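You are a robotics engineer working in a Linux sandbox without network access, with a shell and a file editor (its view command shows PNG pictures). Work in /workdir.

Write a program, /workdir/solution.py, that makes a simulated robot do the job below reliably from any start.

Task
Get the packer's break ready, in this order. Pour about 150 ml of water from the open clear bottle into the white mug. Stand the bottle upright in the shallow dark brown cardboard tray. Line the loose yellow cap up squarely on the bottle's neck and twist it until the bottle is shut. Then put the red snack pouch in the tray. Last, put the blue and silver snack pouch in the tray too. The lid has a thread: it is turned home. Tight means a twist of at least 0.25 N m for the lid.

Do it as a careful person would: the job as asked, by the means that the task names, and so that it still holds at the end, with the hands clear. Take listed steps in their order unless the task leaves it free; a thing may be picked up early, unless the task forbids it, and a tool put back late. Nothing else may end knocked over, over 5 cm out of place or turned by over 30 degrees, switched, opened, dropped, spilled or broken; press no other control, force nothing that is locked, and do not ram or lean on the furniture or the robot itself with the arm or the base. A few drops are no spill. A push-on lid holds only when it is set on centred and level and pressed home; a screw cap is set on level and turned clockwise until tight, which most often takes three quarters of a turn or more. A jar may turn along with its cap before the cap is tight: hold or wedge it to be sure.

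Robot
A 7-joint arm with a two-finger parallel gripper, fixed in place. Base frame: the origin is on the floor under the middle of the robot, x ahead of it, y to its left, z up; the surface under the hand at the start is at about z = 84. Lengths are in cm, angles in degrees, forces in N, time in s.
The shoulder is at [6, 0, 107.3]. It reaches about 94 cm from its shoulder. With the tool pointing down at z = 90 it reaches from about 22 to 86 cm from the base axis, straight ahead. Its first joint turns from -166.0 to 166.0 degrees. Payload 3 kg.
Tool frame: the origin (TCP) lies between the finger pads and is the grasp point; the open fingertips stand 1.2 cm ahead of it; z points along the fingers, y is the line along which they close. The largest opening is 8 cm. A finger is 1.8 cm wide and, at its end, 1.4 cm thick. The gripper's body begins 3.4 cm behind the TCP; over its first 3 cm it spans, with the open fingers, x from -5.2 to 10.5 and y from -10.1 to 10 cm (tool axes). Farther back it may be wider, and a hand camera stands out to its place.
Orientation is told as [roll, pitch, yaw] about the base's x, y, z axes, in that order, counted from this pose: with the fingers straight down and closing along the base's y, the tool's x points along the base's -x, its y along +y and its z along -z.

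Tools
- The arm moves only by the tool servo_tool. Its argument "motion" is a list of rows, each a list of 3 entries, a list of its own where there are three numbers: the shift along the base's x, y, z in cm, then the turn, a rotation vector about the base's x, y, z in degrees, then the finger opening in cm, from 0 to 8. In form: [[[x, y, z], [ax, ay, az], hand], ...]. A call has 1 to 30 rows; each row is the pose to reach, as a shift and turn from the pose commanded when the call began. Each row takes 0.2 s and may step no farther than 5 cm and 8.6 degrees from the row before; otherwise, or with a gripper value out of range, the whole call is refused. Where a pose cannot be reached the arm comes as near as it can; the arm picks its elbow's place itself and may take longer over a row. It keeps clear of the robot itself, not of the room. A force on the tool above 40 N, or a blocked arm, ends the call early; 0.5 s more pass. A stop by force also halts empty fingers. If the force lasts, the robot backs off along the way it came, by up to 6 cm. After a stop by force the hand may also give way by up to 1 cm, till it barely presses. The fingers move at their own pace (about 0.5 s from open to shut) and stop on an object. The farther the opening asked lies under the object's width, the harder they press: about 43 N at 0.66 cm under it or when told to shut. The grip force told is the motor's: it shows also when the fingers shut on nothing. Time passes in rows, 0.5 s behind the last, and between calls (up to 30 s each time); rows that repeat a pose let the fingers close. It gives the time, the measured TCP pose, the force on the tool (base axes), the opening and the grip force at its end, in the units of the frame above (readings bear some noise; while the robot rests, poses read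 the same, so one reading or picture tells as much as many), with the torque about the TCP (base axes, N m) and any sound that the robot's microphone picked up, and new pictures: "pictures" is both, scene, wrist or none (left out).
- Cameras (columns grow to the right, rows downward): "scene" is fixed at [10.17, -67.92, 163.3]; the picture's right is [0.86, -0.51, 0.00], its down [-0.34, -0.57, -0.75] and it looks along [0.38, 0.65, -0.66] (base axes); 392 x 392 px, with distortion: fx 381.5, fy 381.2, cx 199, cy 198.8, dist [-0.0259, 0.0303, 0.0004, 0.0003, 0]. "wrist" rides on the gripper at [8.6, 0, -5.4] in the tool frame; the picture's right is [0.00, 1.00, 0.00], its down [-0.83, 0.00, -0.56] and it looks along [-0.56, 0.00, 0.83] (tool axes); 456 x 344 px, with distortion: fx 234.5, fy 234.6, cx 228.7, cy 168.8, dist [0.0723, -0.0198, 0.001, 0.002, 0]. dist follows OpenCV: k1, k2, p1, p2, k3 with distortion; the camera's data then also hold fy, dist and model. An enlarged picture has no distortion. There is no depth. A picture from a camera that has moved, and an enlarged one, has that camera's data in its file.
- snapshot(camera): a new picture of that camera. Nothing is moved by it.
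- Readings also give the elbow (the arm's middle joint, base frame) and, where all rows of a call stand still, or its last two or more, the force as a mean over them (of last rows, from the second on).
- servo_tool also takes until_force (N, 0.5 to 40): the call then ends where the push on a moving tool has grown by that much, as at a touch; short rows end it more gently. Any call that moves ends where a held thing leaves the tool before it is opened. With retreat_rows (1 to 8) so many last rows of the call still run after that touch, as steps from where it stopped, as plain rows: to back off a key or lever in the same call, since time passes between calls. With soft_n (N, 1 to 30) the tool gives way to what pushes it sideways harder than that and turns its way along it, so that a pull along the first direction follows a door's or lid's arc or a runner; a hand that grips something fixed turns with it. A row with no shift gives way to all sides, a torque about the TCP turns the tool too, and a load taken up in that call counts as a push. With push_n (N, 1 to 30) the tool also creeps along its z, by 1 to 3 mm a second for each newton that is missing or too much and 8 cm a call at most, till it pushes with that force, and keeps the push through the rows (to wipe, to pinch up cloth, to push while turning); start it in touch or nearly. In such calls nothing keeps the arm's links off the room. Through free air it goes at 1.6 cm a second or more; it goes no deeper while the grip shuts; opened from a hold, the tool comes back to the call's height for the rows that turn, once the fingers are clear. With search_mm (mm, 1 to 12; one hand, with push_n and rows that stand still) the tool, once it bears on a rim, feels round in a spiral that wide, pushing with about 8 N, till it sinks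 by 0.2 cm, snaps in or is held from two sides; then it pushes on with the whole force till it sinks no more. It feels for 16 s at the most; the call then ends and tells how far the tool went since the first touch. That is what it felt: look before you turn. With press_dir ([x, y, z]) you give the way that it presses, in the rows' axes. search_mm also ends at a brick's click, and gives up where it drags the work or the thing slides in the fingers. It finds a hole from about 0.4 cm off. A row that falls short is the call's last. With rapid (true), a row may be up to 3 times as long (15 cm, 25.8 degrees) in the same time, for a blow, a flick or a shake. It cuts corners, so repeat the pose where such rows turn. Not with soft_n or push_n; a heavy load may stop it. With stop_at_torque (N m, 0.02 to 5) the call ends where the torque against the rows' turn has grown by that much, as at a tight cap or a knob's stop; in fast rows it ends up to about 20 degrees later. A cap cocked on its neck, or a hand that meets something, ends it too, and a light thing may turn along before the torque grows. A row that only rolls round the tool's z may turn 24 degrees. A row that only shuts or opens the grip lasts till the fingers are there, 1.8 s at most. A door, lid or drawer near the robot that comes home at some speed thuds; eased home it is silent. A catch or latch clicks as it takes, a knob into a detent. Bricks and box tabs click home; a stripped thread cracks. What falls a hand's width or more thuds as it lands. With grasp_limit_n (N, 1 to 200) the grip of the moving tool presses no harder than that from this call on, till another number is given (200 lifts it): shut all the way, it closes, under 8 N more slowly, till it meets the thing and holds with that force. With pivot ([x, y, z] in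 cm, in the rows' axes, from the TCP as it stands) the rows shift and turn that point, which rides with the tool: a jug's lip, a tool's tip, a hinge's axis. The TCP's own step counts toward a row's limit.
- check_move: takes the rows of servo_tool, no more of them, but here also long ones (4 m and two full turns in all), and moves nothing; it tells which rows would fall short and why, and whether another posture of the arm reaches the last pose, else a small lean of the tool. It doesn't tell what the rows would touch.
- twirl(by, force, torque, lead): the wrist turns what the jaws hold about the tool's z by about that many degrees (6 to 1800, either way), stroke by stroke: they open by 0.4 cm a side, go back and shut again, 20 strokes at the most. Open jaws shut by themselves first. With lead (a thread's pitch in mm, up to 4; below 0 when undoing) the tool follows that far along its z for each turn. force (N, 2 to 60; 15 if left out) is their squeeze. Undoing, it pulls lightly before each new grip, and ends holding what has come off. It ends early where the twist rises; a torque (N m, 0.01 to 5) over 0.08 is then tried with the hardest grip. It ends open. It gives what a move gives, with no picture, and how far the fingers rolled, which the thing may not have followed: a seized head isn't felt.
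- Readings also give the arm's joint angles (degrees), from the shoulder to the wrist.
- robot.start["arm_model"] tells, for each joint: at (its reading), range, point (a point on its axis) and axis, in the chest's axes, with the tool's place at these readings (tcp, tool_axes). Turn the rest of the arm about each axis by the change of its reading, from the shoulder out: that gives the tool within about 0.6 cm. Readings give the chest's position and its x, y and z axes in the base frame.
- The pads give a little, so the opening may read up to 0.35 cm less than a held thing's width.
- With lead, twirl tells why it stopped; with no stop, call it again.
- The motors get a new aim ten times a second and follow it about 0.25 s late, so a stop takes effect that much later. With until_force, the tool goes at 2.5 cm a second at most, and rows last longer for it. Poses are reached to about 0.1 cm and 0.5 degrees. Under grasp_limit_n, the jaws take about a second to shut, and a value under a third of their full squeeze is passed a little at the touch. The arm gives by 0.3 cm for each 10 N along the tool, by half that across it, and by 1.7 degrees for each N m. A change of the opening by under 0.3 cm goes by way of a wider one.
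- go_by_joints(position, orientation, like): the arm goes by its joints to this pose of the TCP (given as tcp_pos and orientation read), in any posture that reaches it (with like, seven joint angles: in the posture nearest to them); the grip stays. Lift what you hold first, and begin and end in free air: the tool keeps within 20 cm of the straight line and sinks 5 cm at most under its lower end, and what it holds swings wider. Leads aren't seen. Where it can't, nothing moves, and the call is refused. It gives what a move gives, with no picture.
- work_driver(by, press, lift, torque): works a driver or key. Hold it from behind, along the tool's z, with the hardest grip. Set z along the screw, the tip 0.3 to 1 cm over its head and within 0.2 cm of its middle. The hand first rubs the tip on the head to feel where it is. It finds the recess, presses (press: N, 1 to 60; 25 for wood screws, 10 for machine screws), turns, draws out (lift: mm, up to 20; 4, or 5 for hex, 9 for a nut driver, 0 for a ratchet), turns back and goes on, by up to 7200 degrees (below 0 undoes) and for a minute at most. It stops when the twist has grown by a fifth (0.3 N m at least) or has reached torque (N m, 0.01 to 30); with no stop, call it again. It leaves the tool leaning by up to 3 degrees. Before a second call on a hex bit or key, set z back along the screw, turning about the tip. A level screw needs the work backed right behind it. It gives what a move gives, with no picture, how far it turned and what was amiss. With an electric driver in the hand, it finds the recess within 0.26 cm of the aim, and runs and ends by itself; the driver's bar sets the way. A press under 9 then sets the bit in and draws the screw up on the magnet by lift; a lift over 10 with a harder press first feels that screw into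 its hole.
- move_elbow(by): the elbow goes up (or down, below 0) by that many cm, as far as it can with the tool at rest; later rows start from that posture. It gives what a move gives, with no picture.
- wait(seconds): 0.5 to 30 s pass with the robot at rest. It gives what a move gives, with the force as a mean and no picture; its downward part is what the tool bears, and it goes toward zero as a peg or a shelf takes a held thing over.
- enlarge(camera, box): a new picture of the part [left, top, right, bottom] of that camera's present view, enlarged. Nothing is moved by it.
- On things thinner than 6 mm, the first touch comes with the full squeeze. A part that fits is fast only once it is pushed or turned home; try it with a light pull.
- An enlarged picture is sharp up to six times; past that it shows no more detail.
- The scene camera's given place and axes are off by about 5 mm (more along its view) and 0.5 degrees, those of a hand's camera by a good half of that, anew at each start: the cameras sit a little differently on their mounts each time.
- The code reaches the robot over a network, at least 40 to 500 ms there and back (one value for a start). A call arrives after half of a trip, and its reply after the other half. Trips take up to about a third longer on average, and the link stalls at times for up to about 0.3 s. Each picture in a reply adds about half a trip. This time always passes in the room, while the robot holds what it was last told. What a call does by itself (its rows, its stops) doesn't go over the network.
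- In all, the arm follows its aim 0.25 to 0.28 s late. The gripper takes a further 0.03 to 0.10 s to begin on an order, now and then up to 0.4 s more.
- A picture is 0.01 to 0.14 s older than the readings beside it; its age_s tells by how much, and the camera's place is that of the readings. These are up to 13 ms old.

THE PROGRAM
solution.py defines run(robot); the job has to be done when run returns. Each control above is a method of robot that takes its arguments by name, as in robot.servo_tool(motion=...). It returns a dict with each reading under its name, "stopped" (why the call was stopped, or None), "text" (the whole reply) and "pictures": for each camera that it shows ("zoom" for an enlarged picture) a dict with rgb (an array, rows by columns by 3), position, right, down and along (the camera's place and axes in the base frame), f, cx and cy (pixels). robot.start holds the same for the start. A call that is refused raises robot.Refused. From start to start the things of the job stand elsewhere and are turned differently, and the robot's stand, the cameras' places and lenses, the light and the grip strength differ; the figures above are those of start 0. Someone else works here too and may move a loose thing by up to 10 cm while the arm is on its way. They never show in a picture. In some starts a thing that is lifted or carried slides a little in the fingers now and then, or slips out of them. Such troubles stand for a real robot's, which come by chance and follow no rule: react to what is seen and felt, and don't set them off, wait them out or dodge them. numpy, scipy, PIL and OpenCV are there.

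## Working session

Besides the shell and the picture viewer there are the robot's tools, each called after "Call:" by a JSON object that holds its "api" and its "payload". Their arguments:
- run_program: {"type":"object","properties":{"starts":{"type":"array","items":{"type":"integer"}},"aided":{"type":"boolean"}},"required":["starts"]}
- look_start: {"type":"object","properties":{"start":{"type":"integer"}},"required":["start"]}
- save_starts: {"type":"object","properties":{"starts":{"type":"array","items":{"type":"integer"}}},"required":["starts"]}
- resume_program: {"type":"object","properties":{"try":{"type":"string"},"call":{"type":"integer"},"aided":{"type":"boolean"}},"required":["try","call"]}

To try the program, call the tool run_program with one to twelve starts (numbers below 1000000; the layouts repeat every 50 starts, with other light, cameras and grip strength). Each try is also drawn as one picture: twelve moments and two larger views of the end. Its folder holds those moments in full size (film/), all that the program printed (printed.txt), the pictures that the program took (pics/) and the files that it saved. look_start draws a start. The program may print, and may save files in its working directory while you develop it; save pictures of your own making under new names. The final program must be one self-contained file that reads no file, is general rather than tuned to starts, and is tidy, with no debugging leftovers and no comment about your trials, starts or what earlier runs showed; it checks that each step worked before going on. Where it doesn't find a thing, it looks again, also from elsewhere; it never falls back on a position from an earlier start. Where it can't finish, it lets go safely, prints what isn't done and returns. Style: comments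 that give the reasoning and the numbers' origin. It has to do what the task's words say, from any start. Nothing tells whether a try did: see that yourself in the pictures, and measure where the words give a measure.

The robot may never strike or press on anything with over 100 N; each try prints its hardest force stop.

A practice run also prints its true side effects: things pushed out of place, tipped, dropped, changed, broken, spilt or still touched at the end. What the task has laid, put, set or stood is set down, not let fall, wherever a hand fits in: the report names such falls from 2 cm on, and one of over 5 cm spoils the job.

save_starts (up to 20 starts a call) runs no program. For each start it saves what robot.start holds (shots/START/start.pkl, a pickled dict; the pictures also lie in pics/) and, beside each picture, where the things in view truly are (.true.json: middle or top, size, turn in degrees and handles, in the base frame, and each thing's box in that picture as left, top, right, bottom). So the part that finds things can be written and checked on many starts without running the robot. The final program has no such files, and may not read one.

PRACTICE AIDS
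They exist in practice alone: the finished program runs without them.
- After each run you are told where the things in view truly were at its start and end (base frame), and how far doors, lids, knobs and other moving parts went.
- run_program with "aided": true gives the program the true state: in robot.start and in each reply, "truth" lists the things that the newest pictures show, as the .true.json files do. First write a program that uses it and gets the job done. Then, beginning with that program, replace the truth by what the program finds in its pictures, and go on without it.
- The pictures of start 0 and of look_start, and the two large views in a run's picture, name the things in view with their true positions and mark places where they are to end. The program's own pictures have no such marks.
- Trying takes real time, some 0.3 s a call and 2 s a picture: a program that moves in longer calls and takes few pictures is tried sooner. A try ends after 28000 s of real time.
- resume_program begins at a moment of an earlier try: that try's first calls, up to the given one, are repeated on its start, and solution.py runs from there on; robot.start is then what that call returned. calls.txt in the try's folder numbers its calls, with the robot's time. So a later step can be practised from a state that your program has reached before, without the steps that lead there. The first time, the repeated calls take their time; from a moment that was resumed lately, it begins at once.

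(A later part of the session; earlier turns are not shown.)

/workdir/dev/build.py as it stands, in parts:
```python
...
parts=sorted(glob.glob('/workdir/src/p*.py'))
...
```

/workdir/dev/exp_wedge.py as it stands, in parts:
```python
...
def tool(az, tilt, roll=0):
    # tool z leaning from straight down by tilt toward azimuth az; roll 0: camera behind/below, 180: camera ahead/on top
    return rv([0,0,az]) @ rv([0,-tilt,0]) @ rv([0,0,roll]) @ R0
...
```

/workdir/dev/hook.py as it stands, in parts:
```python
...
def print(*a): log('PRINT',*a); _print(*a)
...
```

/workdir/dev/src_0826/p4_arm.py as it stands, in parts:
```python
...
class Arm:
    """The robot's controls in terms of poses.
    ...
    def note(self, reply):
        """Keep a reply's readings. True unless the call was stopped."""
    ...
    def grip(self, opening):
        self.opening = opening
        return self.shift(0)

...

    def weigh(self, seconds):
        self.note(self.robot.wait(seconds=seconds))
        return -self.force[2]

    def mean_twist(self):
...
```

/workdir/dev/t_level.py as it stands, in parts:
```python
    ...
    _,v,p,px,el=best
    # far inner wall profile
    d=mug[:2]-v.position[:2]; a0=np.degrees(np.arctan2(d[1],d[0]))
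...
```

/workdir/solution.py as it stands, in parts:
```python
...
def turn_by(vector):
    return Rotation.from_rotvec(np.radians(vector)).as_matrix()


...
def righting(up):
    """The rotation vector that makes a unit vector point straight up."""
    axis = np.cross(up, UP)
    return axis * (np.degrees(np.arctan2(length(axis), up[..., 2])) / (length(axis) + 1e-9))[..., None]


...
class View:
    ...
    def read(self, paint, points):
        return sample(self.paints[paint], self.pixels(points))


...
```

```bash
cd /workdir; cat src/p5_skills.py
```

```text
# ------------------------------------------------------------------ looking, going, taking

TOUCH = 3.0             # a push that stands well clear of the force sensor's noise of 0.5 N
EMPTY = 0.8             # an opening at which nothing is between the fingers: even the cap is thicker
STIFFNESS = 25.0        # N per cm by which the arm gives, pressing down


class Worker:
    """What all steps of the job have in common."""

    def __init__(self, robot):
        self.robot, self.arm, self.room = robot, Arm(robot), Room()
        self.load = None
        self.dropped = set()                # what has slipped out of the fingers
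        self.free_spots = []                # where things stood, the bench is known to be bare
        self.grey = self.seat = None        # the wrist camera's colour cast and its place on the hand
        self.sightings = {}                 # for each thing the last views that agree on its place

    def as_view(self, picture, load=None):
        """A wrist picture, without the parts that the fingers and a load take up."""
        view = View(picture, self.grey, self.seat)
        axes = np.array([picture['right'], picture['down'], picture['along']]).T @ CAMERA_AXES
        bodies = finger_corners(self.arm.width)
        if load:
            bodies += [load.foot + outline_of(load.name) @ load.axes.T]
        for body in bodies:
            view.hide(picture['position'] + (body - CAMERA_AT) @ axes.T)
        return view

    def snapshot(self):
        return self.robot.snapshot(camera='wrist')['pictures']['wrist']

    def look(self):
        return self.as_view(self.snapshot(), self.load)

    def sweep(self, radius, lean):
        """Pictures from along an arc high over the bench.

        The scene camera points into the midst of the work. The arc zigzags so that edges of
        any direction cross some baseline, and it ends short of the mast beside the robot.
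        """
        scene = self.robot.start['pictures']['scene']
        aim = scene['position'] + scene['along'] * (BENCH - scene['position'][2]) / scene['along'][2] - SHOULDER
        middle = np.clip(np.degrees(np.arctan2(aim[1], aim[0])), -18, 18)
        self.travel([(np.maximum(self.arm.tcp, [-np.inf, -np.inf, 135]), self.arm.axes)])
        pictures = []
        for k, aside in enumerate(range(-70, 71, 10)):
            tcp = SHOULDER + (radius + 6 * (k % 2)) * heading(middle + aside) + 33 * UP
            axes = turn_by(0.3 * aside * heading(middle + aside)) @ tool_axes(middle + aside, lean)
            joints, _ = postures(tcp[None], axes[None])
            # Left to itself the arm would wind joint 7 up to its end.
            with suppress(self.robot.Refused):
                self.check(self.arm.take_posture(min(joints, key=lambda q: abs(q[2]) + abs(q[4]) - q[6])))
            self.travel([(tcp, axes)])
            pictures.append(self.snapshot())
        if self.seat is None:
            self.grey, self.seat = grey_of(pictures), camera_seat(pictures)
        return pictures

    def find_in(self, pictures, names):
        """Note where the pictures of a sweep show these things. Returns those that they don't show."""
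        views, missing = [self.as_view(picture) for picture in pictures], []
        for name in names:
            place = locate(views, name, place_at([SHOULDER[0] + 25, 0, BENCH]), 100)
            if place is None:
                missing.append(name)
            else:
                nearest = np.argsort([view.pixel_size(place[:3]) for view in views])[1:3]
                self.note_place(name, place, [self.as_view(pictures[k]) for k in nearest])
        return missing

    def survey(self, missing):
        """Find these things anywhere on the bench, and map what else stands there."""
        for radius, lean in ((47, 40), (57, 52), (40, 25)):
            pictures = self.sweep(radius, lean)
            missing = self.find_in(pictures, missing)
            if not self.room.mapped:
                self.room.map_clutter([self.as_view(picture) for picture in pictures])
            if not missing:
                return
        raise GiveUp('nowhere to be seen: ' + ', '.join(missing))

    def capped(self):
        return 'cap' in self.room.places and self.room.places['cap'][2] > BENCH + RING_HEIGHT

    def note_place(self, name, place, views):
        self.room.places[name], self.sightings[name] = place, views
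        if name == 'cap' and self.capped():     # the cap hides the ring, and stands in for it
            self.room.places['bottle'][:2] = place[:2]

    def inspect(self, name, twice=True):
        """Go and look at a thing from two sides, and from farther off if it has gone. True if it has moved."""
        name = 'cap' if name == 'bottle' and self.capped() else name
        old = self.room.places[name]
        # The tray needs more distance to fit the picture, and a carried bottle to clear the bench.
        nearest = 24 + 6 * (name == 'tray') + 9 * bool(self.load)
        for distance, reach in ((nearest, 13), (nearest + 10, 20), (nearest + 20, 35)):
            plan = self.go(self.room.plans(view_options(self.room, name, distance, self.load), load=self.load))
            if plan:
                views = [self.look()]
                self.travel(plan.way[1:], rest=2)
                views.append(self.look())
                place = locate(views, name, old, reach)
                if place is not None:
                    if self.load and name == 'mug':     # from so low down it often hides its handle
                        place[3] = old[3]
                    shift = distance_between(name, place, old)
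                    moved = shift > distance / 22   # more than the camera errs by
                    if moved or not self.load:      # a glance past the bottle is the less exact
                        self.note_place(name, place, views)
                    if shift > 4 and twice:         # it was at the edge of these pictures
                        self.inspect(name, twice=False)
                    return moved
        if self.load:
            raise Trouble(f'the {name} is no longer to be seen')
        self.survey([name])
        return True

    def still_there(self, name):
        """Sharpen a thing's place by a picture from where the hand is. False if it is missing there."""
        view, looks, old = self.look(), LOOKS[name], self.room.places[name]
        if np.isfinite(looks.match(view, old[None], looks.gap)).mean() < 0.55:
            return True
        place, score = fit([view], looks, old)
        # One view tells nothing along its own line of sight, and little of a pouch's yaw.
        sight = old[:3] + looks.height * axes_of(old)[:, 2] - view.position
        place[:2] -= sight[:2] * ((place - old)[:3] @ sight) / (sight @ sight)
        shifted = distance_between(name, place, old) > 1.5 and agreement([view], looks, old[None])[0] < 0.85 * score
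        if shifted or score < 0.75 * looks.enough:
            return False
        views = self.sightings[name][-3:] + [view]
        self.note_place(name, fit(views, looks, old)[0] if name in POUCH_SLICES else place, views)
        return True

    def scene_place(self, name):
        """Where the scene camera shows a thing, or None. It is off by cm, but always by the same."""
        scene, old = self.robot.start['pictures']['scene'], self.room.places[name]
        grey, size = grey_of([scene]), scene['rgb'].shape[0]
        left, top = np.clip(View(scene, grey).pixels(old[:3] + 5 * UP) - 70, 0, size - 140).astype(int).tolist()
        zoom = self.robot.enlarge(camera='scene', box=[left, top, left + 140, top + 140])['pictures']['zoom']
        return locate([View(zoom, grey)], name, old, 15)

    def load_foot(self):
        return self.arm.tcp + self.arm.axes @ self.load.foot

    def check_hold(self, slide):
        """See how far the bottle or cap has slid in the fingers, by up to `slide` either way."""
        places = np.array([place_at(self.load_foot() + share * slide) for share in np.linspace(-1, 1, 121)])
        scores = agreement([self.as_view(self.snapshot())], LOOKS[self.load.name], places)
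        if scores.max() > 0.3:
            self.load = self.load._replace(foot=(places[scores.argmax(), :3] - self.arm.tcp) @ self.arm.axes)

    def barely_held(self):
        return EMPTY < self.arm.width < LEAST_WIDTH[self.load.name]

    def check(self, arrived):
        """Raise Trouble if the last move was stopped, or if the load has slipped out of its hold."""
        reason, load = self.arm.stopped, self.load
        if load and not arrived:
            self.arm.grip(0)
        if load and self.arm.width < EMPTY:
            self.load = None
            self.dropped.add(load.name)
            self.room.places[load.name] = place_at([*self.arm.tcp[:2], BENCH])
            raise Trouble(f'the {load.name} is not in the fingers')
        if load and not load.poor and self.barely_held():
            self.load = load._replace(poor=True)
            raise Trouble(f'the {load.name} has slid in the fingers')
        if not arrived:
            raise Trouble(reason)

    def travel(self, way, **options):
        self.check(self.arm.move(way, **options))

    def go(self, plans):
        """Go to the start of the best plan that there is a clear route to. Returns it, or None."""
        def effort(plan):
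            """A start should also be near, in the open, and without a twisted upper arm, which servo_tool winds up."""
            return (plan.cost + abs(plan.joints - self.arm.joints).max() / 100 + (plan.joints[2] / 90) ** 2
                    + 3 * ramp(self.room.leeway(plan.joints[None], self.load).min(), 4, 0))

        for plan in sorted(plans, key=effort)[:25]:
            route = self.room.route(self.arm.joints, plan.joints, self.load)
            if route is not None:
                with suppress(self.robot.Refused):
                    for joints in route:
                        self.check(self.arm.take_posture(joints))
                    self.travel(plan.way[:1], rest=1)
                    return plan
        return None

    def go_over(self, name, options_at):
        """Bring the bottle to the start of a way that ends at a thing which someone may shift meanwhile.

        From there only the scene camera sees the thing, and the arm may be in its way. So what
        it tells is checked by the wrist camera.
        """
        for doubts in range(4):
            moved = self.inspect(name)
            before = self.scene_place(name)
            plan = self.go(self.room.plans(options_at(self.room.places[name]), load=self.load))
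            if not plan:
                raise Trouble(f'no clear way to the {name}')
            after = self.scene_place(name)
            if before is None or (doubts and not moved):
                return plan
            if after is not None and distance_between(name, before, after) < 1:
                return plan
        raise Trouble(f'the {name} keeps moving')

    def close_in(self, load, yaw, wary=True):
        """Follow the way in to a grip, looking on the way. If wary, back out where the thing seems to be gone."""
        name = load.name
        for stop in range(len(way_in(load, self.room.places[name], yaw)) - 1):
            way = way_in(load, self.room.places[name], yaw)
            self.travel([way[stop]], step=2.5, rest=2)
            if stop != 1 and not self.still_there(name) and wary:
                self.travel(way[stop::-1])
                return False
        return True

    def grips(self, name, holds):
        return self.room.plans(grip_options(holds, self.room.places[name]), ignore=[name])

    def grasp(self, name, holds):
        """Shut the fingers on a thing, by the handiest of some holds."""
        self.arm.grip(8)
        false_alarms = 0                    # from some sides a thing looks unlike itself
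        for _ in range(5):
            plan = self.go(self.grips(name, holds))
            if plan and self.close_in(*plan.details, wary=false_alarms < 2):
                break
            if not self.inspect(name):
                false_alarms += 1
                if not plan:
                    raise Trouble(f'no clear way to the {name}')
        else:
            raise Trouble(f'the {name} is never where it was seen')
        load, yaw = plan.details
        tcp, axes = way_in(load, self.room.places[name], yaw)[-1]
        if name == 'cap':                   # it is so low that the fingers must feel for the bench
            self.arm.move([(tcp - 0.9 * UP, axes)], step=0.15, until_force=TOUCH)
            if abs(self.arm.tcp[2] + 0.15 - tcp[2]) > 0.6:
                raise Trouble('the fingers did not meet the bench beside the cap')
            tcp[2] = self.arm.tcp[2] + 0.15
        self.arm.move([(tcp, axes)], until_force=TOUCH)
        if length(self.arm.tcp - tcp) > 0.6:
            raise Trouble(f'the hand met something short of the {name}')
        place = self.room.places.pop(name)
        self.free_spots.append([*place[:2], BENCH])
        foot = (place[:3] - self.arm.tcp) @ self.arm.axes
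        self.load = load._replace(foot=np.array([foot[0], load.foot[1], foot[2]]))     # the fingers centre it
        self.arm.grip(0)
        if self.barely_held():
            self.release(place)
            raise Trouble(f'the {name} has twisted in the fingers')
        self.check(True)

    def lift(self):
        """Straight up, unless things or the arm's reach call for a slant."""
        arm, load = self.arm, self.load
        tcp, axes = arm.tcp, arm.axes
        ends = tcp + 12 * UP - np.outer([0, 6, 12], axes[:, 2] * [1, 1, 0])
        strains, _ = self.room.follow(np.tile(arm.joints, (3, 1)), np.linspace(tcp, ends, 7, axis=1)[:, 1:],
                                      np.tile(axes, (3, 6, 1, 1)), load=load)
        arrived = arm.move([(ends[np.argmin(strains + [0, 1, 2])], axes)], step=2, rest=2)
        if self.barely_held():              # it would not last the way
            arm.move([(tcp + 8 * UP, axes), (tcp, axes)], step=0.5, until_force=TOUCH)
            self.release(place_at(self.free_spots[-1]))
            raise Trouble(f'the {load.name} has slid in the fingers')
        self.check(arrived)

    def take(self, name, holds):
        self.grasp(name, holds)
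        self.lift()

    def press(self, force):
        for _ in range(4):
            if abs(self.arm.force[2] - force) > 1.5:
                self.check(self.arm.shift((self.arm.force[2] - force) / STIFFNESS * UP, step=0.2, rest=2))

    def push(self, name, options, opening):
        """Shift a thing on the bench with the fingertips, which come down on it or behind it."""
        plan = self.go(self.room.plans(options, ignore=[name]))
        if plan:
            self.arm.grip(opening)
            tcp, axes = plan.way[2]
            down = [plan.way[1], (tcp + 2 * UP, axes), (tcp - 1.5 * UP, axes)]
            if not self.arm.move(down, step=0.3, until_force=TOUCH):
                self.press(6)
            self.arm.shift(plan.details, step=0.4, until_force=4 * TOUCH)
            self.travel([(self.arm.tcp + 4 * UP, axes), plan.way[-1]], step=2)
            self.arm.grip(8)
            self.room.places[name][:3] += plan.details
            self.inspect(name)

    def drag_clear(self, name):
        spots = [*self.free_spots, *placed(circle(24, count=8), self.room.places['tray'])]     # all on the bench
        self.push(name, drag_options(self.room, name, spots), opening=3)

    def set_down(self, depth, step):
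        """Lower the load until it bears on something, or by `depth`. Returns its foot's height."""
        self.arm.shift(-depth * UP, step=step, until_force=TOUCH)
        self.check(True)
        return self.load_foot()[2]

    def release(self, place, slant=0):
        """Open by steps, so that the load settles between the fingers, and leave the way that it came."""
        way = way_down(self.load, place, slant)[::-1]
        self.room.places[self.load.name], self.load = place, None
        for opening in (self.arm.width + 0.4, self.arm.width + 1, 8):
            self.arm.grip(min(opening, 8))
        self.travel([(self.arm.tcp + tcp - way[0][0], self.arm.axes) for tcp, _ in way[1:]], step=2)

    def put_aside(self, dislike=lambda place: 0):
        """Stand the load on a free spot of the bench, or, if none can be reached, on what is under it."""
        load = self.load
        places = [place_at(spot, yaw) for spot in self.free_spots for yaw in AZIMUTHS[::2]]
        plan = self.go(self.room.plans([(dislike(place), way_down(load, place), place[3]) for place in places],
                                       load=load))
        if plan:
            self.travel(plan.way[1:2], step=2.5)
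        self.set_down(self.load_foot()[2] - BENCH + 2, step=0.5)
        self.release(place_at([*self.load_foot()[:2], BENCH], plan.details if plan else 0))

    def let_go(self):
        """Come up and away from whatever went on, and end with an empty hand."""
        arm, load = self.arm, self.load
        if not load:
            arm.grip(8)
        axes = turn_by(righting(arm.axes @ load.axes[:, 2])) @ arm.axes if load else arm.axes
        arm.move([(arm.tcp + np.clip(BENCH + 30 - arm.tcp[2], 2, 18) * UP, axes)], step=2)
        if load:
            self.check(arm.grip(0))
            self.put_aside(lambda place: length(place[:3] - self.free_spots[-1]) / 10)
```

```bash
cd /workdir; cat > dev/ends.py <<'E'
import sys,glob
from PIL import Image, ImageDraw
ds=sorted(glob.glob(f'runs/{sys.argv[1]}_start*'))
W=Image.new('RGB',(4*456,344*((len(ds)+3)//4)))
for i,d in enumerate(ds):
    f=sorted(glob.glob(d+'/pics/*wrist*.png'))[-2]
    im=Image.open(f).convert('RGB').point(lambda v:min(255,int(v*1.4)))
    ImageDraw.Draw(im).text((4,4),d.split('start')[1],fill=(255,255,0))
    W.paste(im,((i%4)*456,(i//4)*344))
W.save(f'dev/ends{sys.argv[1]}.png')
E
python3 dev/ends.py 045
```

```text
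(no output)
```

View /workdir/dev/ends045.png

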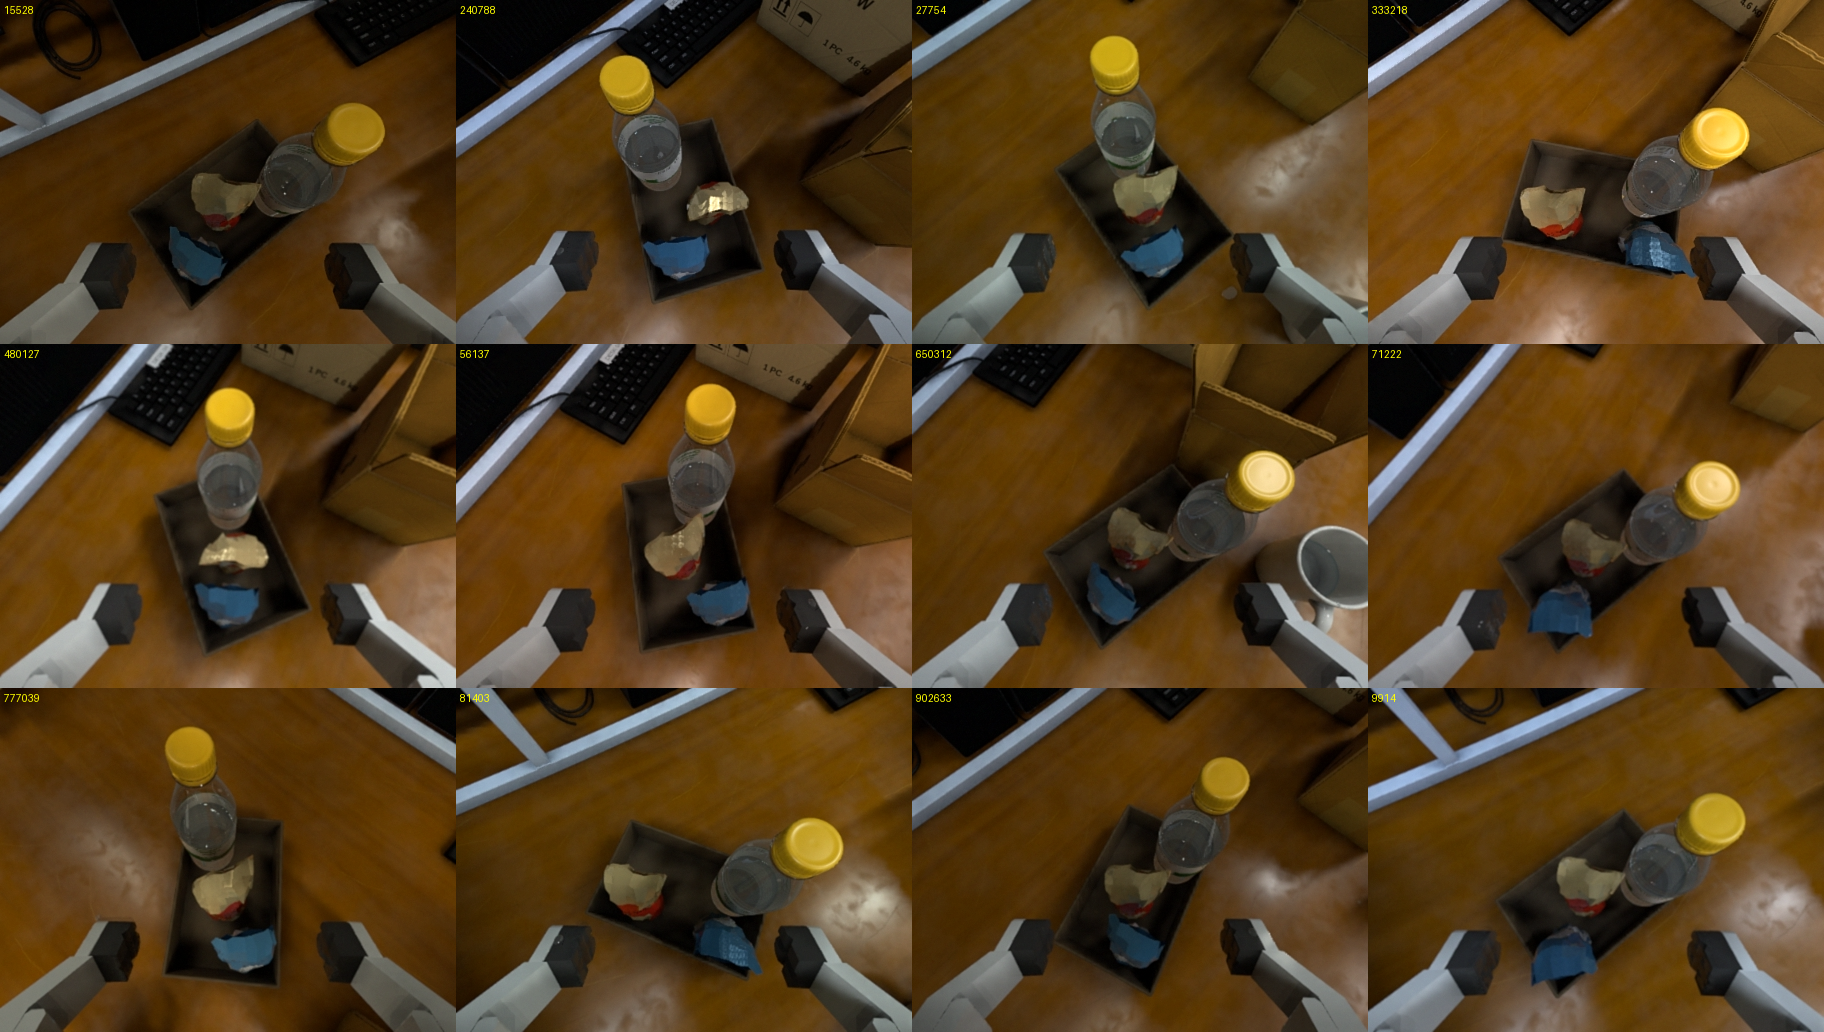

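```bash
cd /workdir; for s in 15528 902633 777039 56137; do echo == $s; head -135 runs/045_start$s/calls.txt | awk '{printf "%s:%s:%s%s ", $1,$2,substr($4,1,4),($5?"["$5" "$6" "$7"]":"")}'; echo; ls -l --time-style=full-iso runs/045_start$s/pics/*.png | awk '{n=split($9,a,"/"); printf "%s ", a[n]}' | cut -c1-700; echo; done
```

```text
== 15528
1:1.2:serv 2:7.5:go_b 3:8.4:serv 4:8.5:snap 5:9.9:go_b 6:10.8:serv 7:10.9:snap 8:12.3:go_b 9:13.1:serv 10:13.3:snap 11:14.7:go_b 12:15.6:serv 13:15.7:snap 14:17.1:go_b 15:18.0:serv 16:18.1:snap 17:19.4:go_b 18:20.2:serv 19:20.3:snap 20:21.8:go_b 21:22.6:serv 22:22.7:snap 23:23.9:go_b 24:24.8:serv 25:25.0:snap 26:26.7:go_b 27:27.6:serv 28:27.7:snap 29:29.1:go_b 30:29.9:serv 31:30.1:snap 32:31.3:go_b 33:32.1:serv 34:32.2:snap 35:33.6:go_b 36:34.5:serv 37:34.6:snap 38:36.0:go_b 39:36.8:serv 40:37.0:snap 41:38.4:go_b 42:39.2:serv 43:39.4:snap 44:40.9:go_b 45:41.7:serv 46:41.9:snap 47:72.8:serv 48:75.6:go_b 49:80.7:go_b 50:83.1:go_b 51:84.1:serv 52:85.4:serv 53:85.5:snap 54:87.3:serv 55:89.0:serv 56:89.1:snap 57:90.8:serv 58:91.0:snap 59:92.8:serv 60:94.5:serv 61:97.0:serv 62:100.5:go_b 63:101.6:serv 64:101.7:snap 65:103.3:serv 66:103.4:snap 67:104.2:enla 68:107.8:go_b 69:110.3:go_b 70:111.3:serv 71:111.5:enla 72:111.9:snap 73:115.7:serv 74:141.3:wait 75:144.6:serv 76:148.5:serv 77:155.1:wait 78:174.1:serv 79:174.9:serv 80:176.6:go_b 81:179.7:go_b 82:180.7:serv 83:182.0:serv 84:187.9:serv 85:189.4:serv 86:190.4:serv 87:191.5:serv 88:194.1:serv 89:195.7:go_b 90:197.9:go_b 91:198.9:go_b 92:200.0:serv 93:200.1:snap 94:201.8:serv 95:202.0:snap 96:205.1:go_b 97:206.2:serv 98:206.3:snap 99:208.1:serv 100:208.2:snap 101:209.2:serv 102:212.1:go_b 103:214.5:go_b 104:215.6:serv 105:216.8:serv 106:217.0:snap 107:218.8:serv 108:220.5:serv 109:220.6:snap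 110:222.4:serv 111:222.5:snap 112:224.3:serv 113:225.8:serv 114:228.3:serv 115:231.9:go_b 116:232.9:serv 117:233.1:snap 118:234.6:serv 119:234.7:snap 120:235.6:enla 121:239.4:go_b 122:241.8:go_b 123:242.9:serv 124:243.0:enla 125:243.5:snap 126:247.2:serv 127:272.9:wait 128:276.8:serv 129:278.4:serv 130:285.1:wait 131:305.7:wait 132:306.9:serv 133:313.6:wait 134:334.2:wait 135:339.5:serv 
000_scene.png 000_wrist.png 005_wrist.png 008_wrist.png 012_wrist.png 015_wrist.png 018_wrist.png 022_wrist.png 025_wrist.png 029_wrist.png 032_wrist.png 036_wrist.png 039_wrist.png 043_wrist.png 046_wrist.png 049_wrist.png 053_wrist.png 062_wrist.png 066_wrist.png 068_wrist.png 076_wrist.png 078_wrist.png 079_zoom.png 084_zoom.png 085_wrist.png 113_wrist.png 116_wrist.png 119_wrist.png 121_wrist.png 128_wrist.png 131_wrist.png 133_wrist.png 140_wrist.png 142_wrist.png 143_zoom.png 148_zoom.png 149_wrist.png 165_wrist.png 167_wrist.png 168_zoom.png 173_zoom.png 175_wrist.png 188_wrist.png 190_wrist.png 193_wrist.png 195_wrist.png 199_wrist.png 202_wrist.png 211_wrist.png 214_wrist.png 217_wr

== 902633
1:1.4:serv 2:6.5:go_b 3:7.3:serv 4:7.4:snap 5:8.6:go_b 6:9.4:serv 7:9.6:snap 8:10.9:go_b 9:11.7:serv 10:11.8:snap 11:13.1:go_b 12:13.9:serv 13:14.0:snap 14:15.5:go_b 15:16.3:serv 16:16.4:snap 17:17.8:go_b 18:18.6:serv 19:18.7:snap 20:20.1:go_b 21:20.9:serv 22:21.0:snap 23:22.2:go_b 24:23.0:serv 25:23.2:snap 26:24.9:go_b 27:25.7:serv 28:25.8:snap 29:27.2:go_b 30:28.0:serv 31:28.1:snap 32:29.3:go_b 33:30.1:serv 34:30.3:snap 35:31.6:go_b 36:32.4:serv 37:32.5:snap 38:33.7:go_b 39:34.6:serv 40:34.7:snap 41:36.1:go_b 42:36.9:serv 43:37.0:snap 44:38.4:go_b 45:39.2:serv 46:39.4:snap 47:70.2:serv 48:74.2:go_b 49:76.6:go_b 50:79.3:go_b 51:80.3:serv 52:81.6:serv 53:81.7:snap 54:83.4:serv 55:85.0:serv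 56:85.2:snap 57:86.9:serv 58:87.0:snap 59:88.7:serv 60:90.3:serv 61:92.8:serv 62:95.6:go_b 63:96.6:serv 64:96.7:snap 65:98.2:serv 66:98.4:snap 67:99.2:enla 68:101.8:go_b 69:102.8:serv 70:102.9:enla 71:106.4:go_b 72:108.2:serv 73:108.3:snap 74:109.8:serv 75:109.9:snap 76:110.8:enla 77:114.2:go_b 78:116.0:serv 79:116.1:enla 80:116.8:snap 81:120.5:serv 82:146.2:wait 83:149.4:serv 84:153.3:serv 85:159.9:wait 86:178.0:serv 87:178.8:serv 88:181.4:go_b 89:182.5:serv 90:183.7:serv 91:189.6:serv 92:190.6:serv 93:191.4:serv 94:192.4:serv 95:195.1:serv 96:197.3:go_b 97:198.7:go_b 98:199.7:serv 99:199.8:snap 100:201.5:serv 101:201.7:snap 102:204.8:go_b 103:205.8:serv 104:205.9:snap 105:207.6:serv 106:207.8:snap 107:208.7:serv 108:210.7:go_b 109:211.7:serv 110:212.9:serv 111:213.0:snap 112:214.8:serv 113:216.4:serv 114:216.5:snap 115:218.3:serv 116:218.4:snap 117:220.1:serv 118:221.6:serv 119:224.1:serv 120:227.0:go_b 121:228.0:serv 122:228.2:snap 123:229.7:serv 124:229.8:snap 125:230.6:enla 126:233.2:go_b 127:234.3:serv 128:234.4:enla 129:237.2:go_b 130:238.2:serv 131:238.4:snap 132:239.9:serv 133:240.0:snap 134:240.8:enla 135:243.5:go_b 
000_scene.png 000_wrist.png 005_wrist.png 008_wrist.png 012_wrist.png 015_wrist.png 018_wrist.png 022_wrist.png 025_wrist.png 029_wrist.png 032_wrist.png 035_wrist.png 039_wrist.png 042_wrist.png 046_wrist.png 049_wrist.png 053_wrist.png 062_wrist.png 066_wrist.png 069_wrist.png 076_wrist.png 079_wrist.png 080_zoom.png 083_zoom.png 087_wrist.png 089_wrist.png 090_zoom.png 094_zoom.png 095_wrist.png 121_wrist.png 123_wrist.png 126_wrist.png 128_wrist.png 134_wrist.png 137_wrist.png 139_wrist.png 146_wrist.png 148_wrist.png 149_zoom.png 152_zoom.png 156_wrist.png 158_wrist.png 159_zoom.png 162_zoom.png 163_wrist.png 179_wrist.png 181_wrist.png 182_zoom.png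 187_zoom.png 189_wrist.png 202_wrist.

== 777039
1:1.5:serv 2:7.1:go_b 3:8.0:serv 4:8.2:snap 5:9.5:go_b 6:10.4:serv 7:10.6:snap 8:11.9:go_b 9:12.8:serv 10:13.0:snap 11:14.3:go_b 12:15.2:serv 13:15.4:snap 14:16.9:go_b 15:17.8:serv 16:17.9:snap 17:19.4:go_b 18:20.3:serv 19:20.5:snap 20:21.9:go_b 21:22.9:serv 22:23.0:snap 23:24.5:go_b 24:25.4:serv 25:25.5:snap 26:27.4:go_b 27:28.3:serv 28:28.5:snap 29:29.9:go_b 30:30.8:serv 31:31.0:snap 32:32.4:go_b 33:33.3:serv 34:33.5:snap 35:35.0:go_b 36:35.9:serv 37:36.1:snap 38:37.5:go_b 39:38.4:serv 40:38.6:snap 41:40.2:go_b 42:41.1:serv 43:41.3:snap 44:42.9:go_b 45:43.8:serv 46:44.0:snap 47:75.0:serv 48:77.9:go_b 49:80.8:go_b 50:82.7:go_b 51:83.8:serv 52:85.1:serv 53:85.3:snap 54:87.1:serv 55:88.9:serv 56:89.1:snap 57:90.9:serv 58:91.1:snap 59:92.9:serv 60:94.5:serv 61:97.0:serv 62:98.7:go_b 63:99.8:serv 64:100.0:snap 65:101.6:serv 66:101.8:snap 67:102.8:enla 68:105.8:go_b 69:106.9:serv 70:107.1:enla 71:110.4:go_b 72:111.5:serv 73:111.7:snap 74:113.3:serv 75:113.5:snap 76:114.5:enla 77:117.4:go_b 78:118.5:serv 79:118.7:enla 80:119.5:snap 81:123.3:serv 82:149.0:wait 83:152.3:serv 84:156.2:serv 85:162.9:wait 86:181.2:serv 87:182.2:serv 88:184.3:go_b 89:185.4:serv 90:186.7:serv 91:192.7:serv 92:193.8:serv 93:194.9:serv 94:196.1:serv 95:198.8:serv 96:201.3:go_b 97:203.4:go_b 98:204.4:go_b 99:205.5:serv 100:205.7:snap 101:207.5:serv 102:207.7:snap 103:210.6:go_b 104:211.7:go_b 105:212.8:serv 106:212.9:snap 107:214.8:serv 108:214.9:snap 109:216.1:serv 110:217.9:go_b 111:219.0:serv 112:220.3:serv 113:220.5:snap 114:222.3:serv 115:224.0:serv 116:224.2:snap 117:226.1:serv 118:226.2:snap 119:228.0:serv 120:229.7:serv 121:232.2:serv 122:236.2:serv 123:237.7:serv 124:238.6:serv 125:239.7:serv 126:242.4:serv 127:243.3:serv 128:244.4:serv 129:246.9:go_b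 130:248.3:go_b 131:249.4:serv 132:249.6:snap 133:251.4:serv 134:251.6:snap 135:254.6:go_b 
000_scene.png 000_wrist.png 005_wrist.png 008_wrist.png 012_wrist.png 015_wrist.png 018_wrist.png 022_wrist.png 025_wrist.png 029_wrist.png 033_wrist.png 036_wrist.png 040_wrist.png 043_wrist.png 047_wrist.png 050_wrist.png 054_wrist.png 063_wrist.png 067_wrist.png 069_wrist.png 077_wrist.png 079_wrist.png 080_zoom.png 084_zoom.png 088_wrist.png 090_wrist.png 091_zoom.png 095_zoom.png 096_wrist.png 122_wrist.png 124_wrist.png 128_wrist.png 131_wrist.png 136_wrist.png 139_wrist.png 142_wrist.png 157_wrist.png 160_wrist.png 164_wrist.png 166_wrist.png 171_wrist.png 175_wrist.png 177_wrist.png 183_wrist.png 186_wrist.png 187_zoom.png 190_zoom.png 193_wrist.png 195_wrist.png 196_zoom.png 200_zoo

== 56137
1:1.7:serv 2:8.1:go_b 3:9.2:serv 4:9.6:snap 5:11.8:go_b 6:13.8:serv 7:14.1:snap 8:15.7:go_b 9:16.9:serv 10:17.3:snap 11:19.0:go_b 12:20.1:serv 13:20.5:snap 14:22.1:go_b 15:23.2:serv 16:23.6:snap 17:25.9:go_b 18:26.9:serv 19:27.4:snap 20:29.2:go_b 21:30.4:serv 22:30.8:snap 23:32.5:go_b 24:33.5:serv 25:33.9:snap 26:36.0:go_b 27:37.1:serv 28:37.5:snap 29:39.4:go_b 30:40.5:serv 31:40.9:snap 32:42.5:go_b 33:43.6:serv 34:44.0:snap 35:45.8:go_b 36:46.8:serv 37:47.2:snap 38:49.0:go_b 39:50.1:serv 40:50.4:snap 41:53.0:go_b 42:54.1:serv 43:54.4:snap 44:56.2:go_b 45:57.3:serv 46:57.7:snap 47:88.9:serv 48:93.6:go_b 49:96.1:go_b 50:97.4:go_b 51:98.8:serv 52:100.3:serv 53:100.7:snap 54:102.8:serv 55:104.6:serv 56:105.0:snap 57:107.2:serv 58:107.5:snap 59:109.7:serv 60:111.5:serv 61:114.3:serv 62:116.7:go_b 63:118.0:serv 64:118.4:snap 65:120.2:serv 66:120.6:snap 67:121.9:enla 68:125.5:go_b 69:126.8:serv 70:127.2:enla 71:128.1:snap 72:132.3:serv 73:158.2:wait 74:161.6:serv 75:165.7:serv 76:172.6:wait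 77:193.4:wait 78:196.1:serv 79:203.0:wait 80:223.8:wait 81:225.5:serv 82:232.4:wait 83:253.4:wait 84:254.8:serv 85:261.8:wait 86:282.6:wait 87:288.1:serv 88:290.9:go_b 89:292.1:go_b 90:293.5:serv 91:293.8:snap 92:295.6:serv 93:296.0:snap 94:296.8:enla 95:325.6:go_b 96:327.7:go_b 97:329.0:serv 98:329.4:enla 99:331.5:serv 100:331.9:snap 101:334.3:serv 102:338.6:serv 103:339.7:serv 104:341.9:serv 105:344.5:serv 106:345.7:serv 107:346.8:serv 108:347.9:serv 109:350.8:serv 110:354.1:go_b 111:355.5:serv 112:355.9:snap 113:358.0:serv 114:358.4:snap 115:360.8:go_b 116:362.1:serv 117:362.5:snap 118:364.8:serv 119:365.1:snap 120:369.9:go_b 121:371.2:serv 122:371.6:snap 123:373.6:serv 124:373.9:snap 125:375.6:serv 126:377.7:go_b 127:379.0:serv 128:380.4:serv 129:380.8:snap 130:382.9:serv 131:384.7:serv 132:385.2:snap 133:387.2:serv 134:387.5:snap 135:392.0:serv 
000_scene.png 000_wrist.png 005_wrist.png 009_wrist.png 012_wrist.png 016_wrist.png 019_wrist.png 023_wrist.png 026_wrist.png 030_wrist.png 033_wrist.png 037_wrist.png 041_wrist.png 044_wrist.png 048_wrist.png 052_wrist.png 055_wrist.png 064_wrist.png 068_wrist.png 070_wrist.png 078_wrist.png 080_wrist.png 081_zoom.png 085_zoom.png 086_wrist.png 113_wrist.png 115_wrist.png 116_zoom.png 121_zoom.png 123_wrist.png 136_wrist.png 138_wrist.png 141_wrist.png 144_wrist.png 147_wrist.png 149_wrist.png 154_wrist.png 158_wrist.png 160_wrist.png 169_wrist.png 174_wrist.png 175_wrist.png 189_wrist.png 199_wrist.png 209_wrist.png 220_wrist.png 229_wrist.png 239_wrist.png 261_wrist.png 263_wrist.png 267_
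```

```bash
cd /workdir; python3 - <<'E'
import glob,os,time
for d in sorted(glob.glob('runs/045_*'))+sorted(glob.glob('runs/044_*'))[:4]:
    fs=sorted(glob.glob(d+'/pics/*.png')); t=[os.path.getmtime(f) for f in fs]
    gaps=sorted(((t[i+1]-t[i],i) for i in range(len(t)-1)),reverse=True)[:2]
    F=lambda x:time.strftime('%H:%M:%S',time.gmtime(x))
    print(d[5:],F(t[0]),F(t[-1]),[(int(g),os.path.basename(fs[i])[:3],F(t[i]),F(t[i+1])) for g,i in gaps])
E
nproc; python3 dev/t_level.py 045 15528 902633 777039 81403 27754 650312 9914 333218 71222 480127 56137 240788
```

```text
045_start15528 00:00:00 00:00:00 [(0, '388', '00:00:00', '00:00:00'), (0, '385', '00:00:00', '00:00:00')]
045_start240788 00:00:00 00:00:00 [(0, '399', '00:00:00', '00:00:00'), (0, '395', '00:00:00', '00:00:00')]
045_start27754 00:00:00 00:00:00 [(0, '317', '00:00:00', '00:00:00'), (0, '314', '00:00:00', '00:00:00')]
045_start333218 00:00:00 00:00:00 [(0, '427', '00:00:00', '00:00:00'), (0, '424', '00:00:00', '00:00:00')]
045_start480127 00:00:00 00:00:00 [(0, '350', '00:00:00', '00:00:00'), (0, '347', '00:00:00', '00:00:00')]
045_start56137 00:00:00 00:00:00 [(0, '346', '00:00:00', '00:00:00'), (0, '343', '00:00:00', '00:00:00')]
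045_start650312 00:00:00 00:00:00 [(0, '327', '00:00:00', '00:00:00'), (0, '324', '00:00:00', '00:00:00')]
045_start71222 00:00:00 00:00:00 [(0, '320', '00:00:00', '00:00:00'), (0, '317', '00:00:00', '00:00:00')]
045_start777039 00:00:00 00:00:00 [(0, '447', '00:00:00', '00:00:00'), (0, '444', '00:00:00', '00:00:00')]
045_start81403 00:00:00 00:00:00 [(0, '343', '00:00:00', '00:00:00'), (0, '340', '00:00:00', '00:00:00')]
045_start902633 00:00:00 00:00:00 [(0, '422', '00:00:00', '00:00:00'), (0, '419', '00:00:00', '00:00:00')]
045_start9914 00:00:00 00:00:00 [(0, '574', '00:00:00', '00:00:00'), (0, '571', '00:00:00', '00:00:00')]
044_start40 00:00:00 00:00:00 [(0, '355', '00:00:00', '00:00:00'), (0, '352', '00:00:00', '00:00:00')]
044_start41 00:00:00 00:00:00 [(0, '483', '00:00:00', '00:00:00'), (0, '480', '00:00:00', '00:00:00')]
044_start42 00:00:00 00:00:00 [(0, '395', '00:00:00', '00:00:00'), (0, '392', '00:00:00', '00:00:00')]
044_start43 00:00:00 00:00:00 [(0, '398', '00:00:00', '00:00:00'), (0, '394', '00:00:00', '00:00:00')]
2
15528 pic 211 elev 56 mug [30.7 38.4] level 4.80
902633 pic 381 elev 56 mug [69.2 15.5] level 4.50
777039 pic 423 elev 54 mug [59.2 21.9] level 4.25
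81403 no view
27754 pic 286 elev 62 mug [43.1 32.4] level 5.35
650312 pic 268 elev 54 mug [59.1 19.3] level 4.75
9914 pic 425 elev 56 mug [53.9 10.7] level 5.55
333218 no view
71222 no view
480127 no view
56137 pic 321 elev 56 mug [50.3 13.3] level 4.95
240788 no view
```

View /workdir/dev/levels.png

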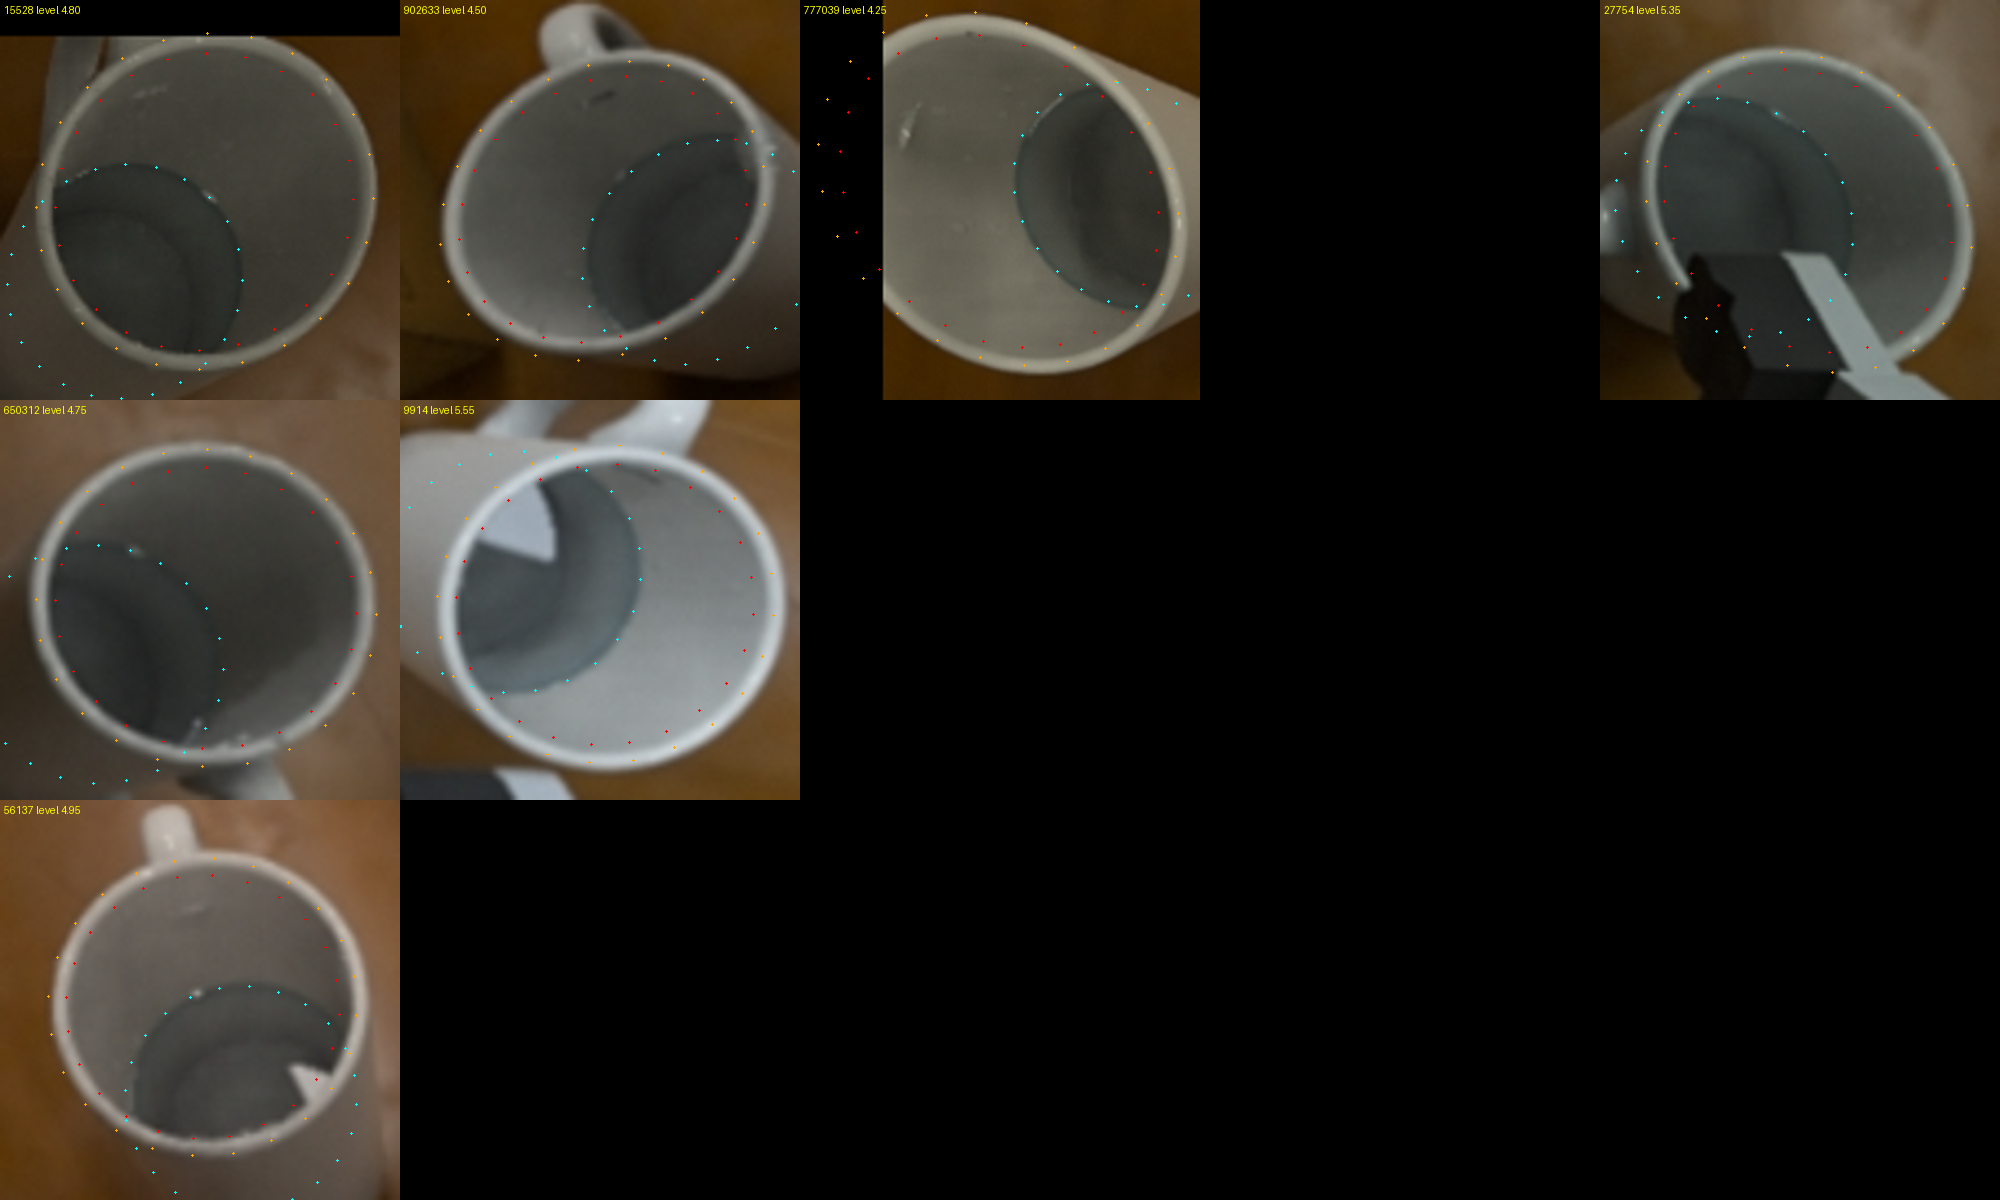

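```bash
cd /workdir; python3 - <<'E'
import re
p='src/p4_arm.py'; s=open(p).read()
old='''    def weigh(self, seconds):
        self.note(self.robot.wait(seconds=seconds))
        return -self.force[2]
'''
new='''    def weigh(self, seconds, halvings=2):
        """The mean load on the tool. A wait that is broken off is made up for in parts."""
        try:
            self.note(self.robot.wait(seconds=seconds))
            return -self.force[2]
        except self.robot.Refused:
            if not halvings:
                raise
        return np.mean([self.weigh(seconds / 2, halvings - 1) for _ in range(2)])
'''
assert old in s; open(p,'w').write(s.replace(old,new))
p='src/p5_skills.py'; s=open(p).read()
old='''        if not load:
            arm.grip(8)
        axes = turn_by(righting('''
new='''        arm.grip(0 if load else 8)          # this also tells the pose, which a broken-off call does not
        axes = turn_by(righting('''
assert old in s; open(p,'w').write(s.replace(old,new))
E
python3 dev/build.py; diff dev/solution_0826.py solution.py; python3 -m pyflakes solution.py 2>/dev/null; awk 'length>120' solution.py | wc -l
python3 - <<'E'
import sys; sys.path.insert(0,'/workdir')
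import solution as S
class R:
    class Refused(Exception): pass
    start={'tcp_pos':[0,0,0],'joint angles':[0]*7,'orientation':[0,0,0],'contact_force':[0,0,-4.],'torque':[0,0,0],'gripper_width':8,'grasp_force':0,'stopped':None}
    def __init__(s,lim): s.lim=lim; s.calls=[]
    def wait(s,seconds):
        s.calls.append(seconds)
        if seconds>s.lim: raise s.Refused('broke')
        return s.start
for lim in (30,12,6,1):
    r=R(lim)
    try: print(lim,S.Arm(r).weigh(20),r.calls)
    except R.Refused: print(lim,'raised',r.calls)
E
sed -i 's/    # far inner wall profile/    mug=S.fit([v],S.LOOKS["mug"],mug)[0]/' dev/t_level.py; python3 dev/t_level.py 045 15528 902633 777039 27754 650312 9914 56137
```

```text
1925 lines
1202,1204c1202,1210
<     def weigh(self, seconds):
<         self.note(self.robot.wait(seconds=seconds))
<         return -self.force[2]
---
>     def weigh(self, seconds, halvings=2):
>         """The mean load on the tool. A wait that is broken off is made up for in parts."""
>         try:
>             self.note(self.robot.wait(seconds=seconds))
>             return -self.force[2]
>         except self.robot.Refused:
>             if not halvings:
>                 raise
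>         return np.mean([self.weigh(seconds / 2, halvings - 1) for _ in range(2)])
1538,1539c1544
<         if not load:
<             arm.grip(8)
---
>         arm.grip(0 if load else 8)          # this also tells the pose, which a broken-off call does not
0
30 4.0 [20]
12 4.0 [20, 10.0, 10.0]
6 4.0 [20, 10.0, 5.0, 5.0, 10.0, 5.0, 5.0]
1 raised [20, 10.0, 5.0]
15528 pic 211 elev 56 mug [30.8 38.3] level 4.65
902633 pic 381 elev 56 mug [69.2 15.2] level 4.45
777039 pic 423 elev 54 mug [59.  21.8] level 4.50
27754 pic 286 elev 62 mug [43.2 32.2] level 5.25
650312 pic 268 elev 54 mug [59.2 19.1] level 4.60
9914 pic 425 elev 56 mug [53.7 10.8] level 5.25
56137 pic 321 elev 56 mug [50.2 13. ] level 4.85
```

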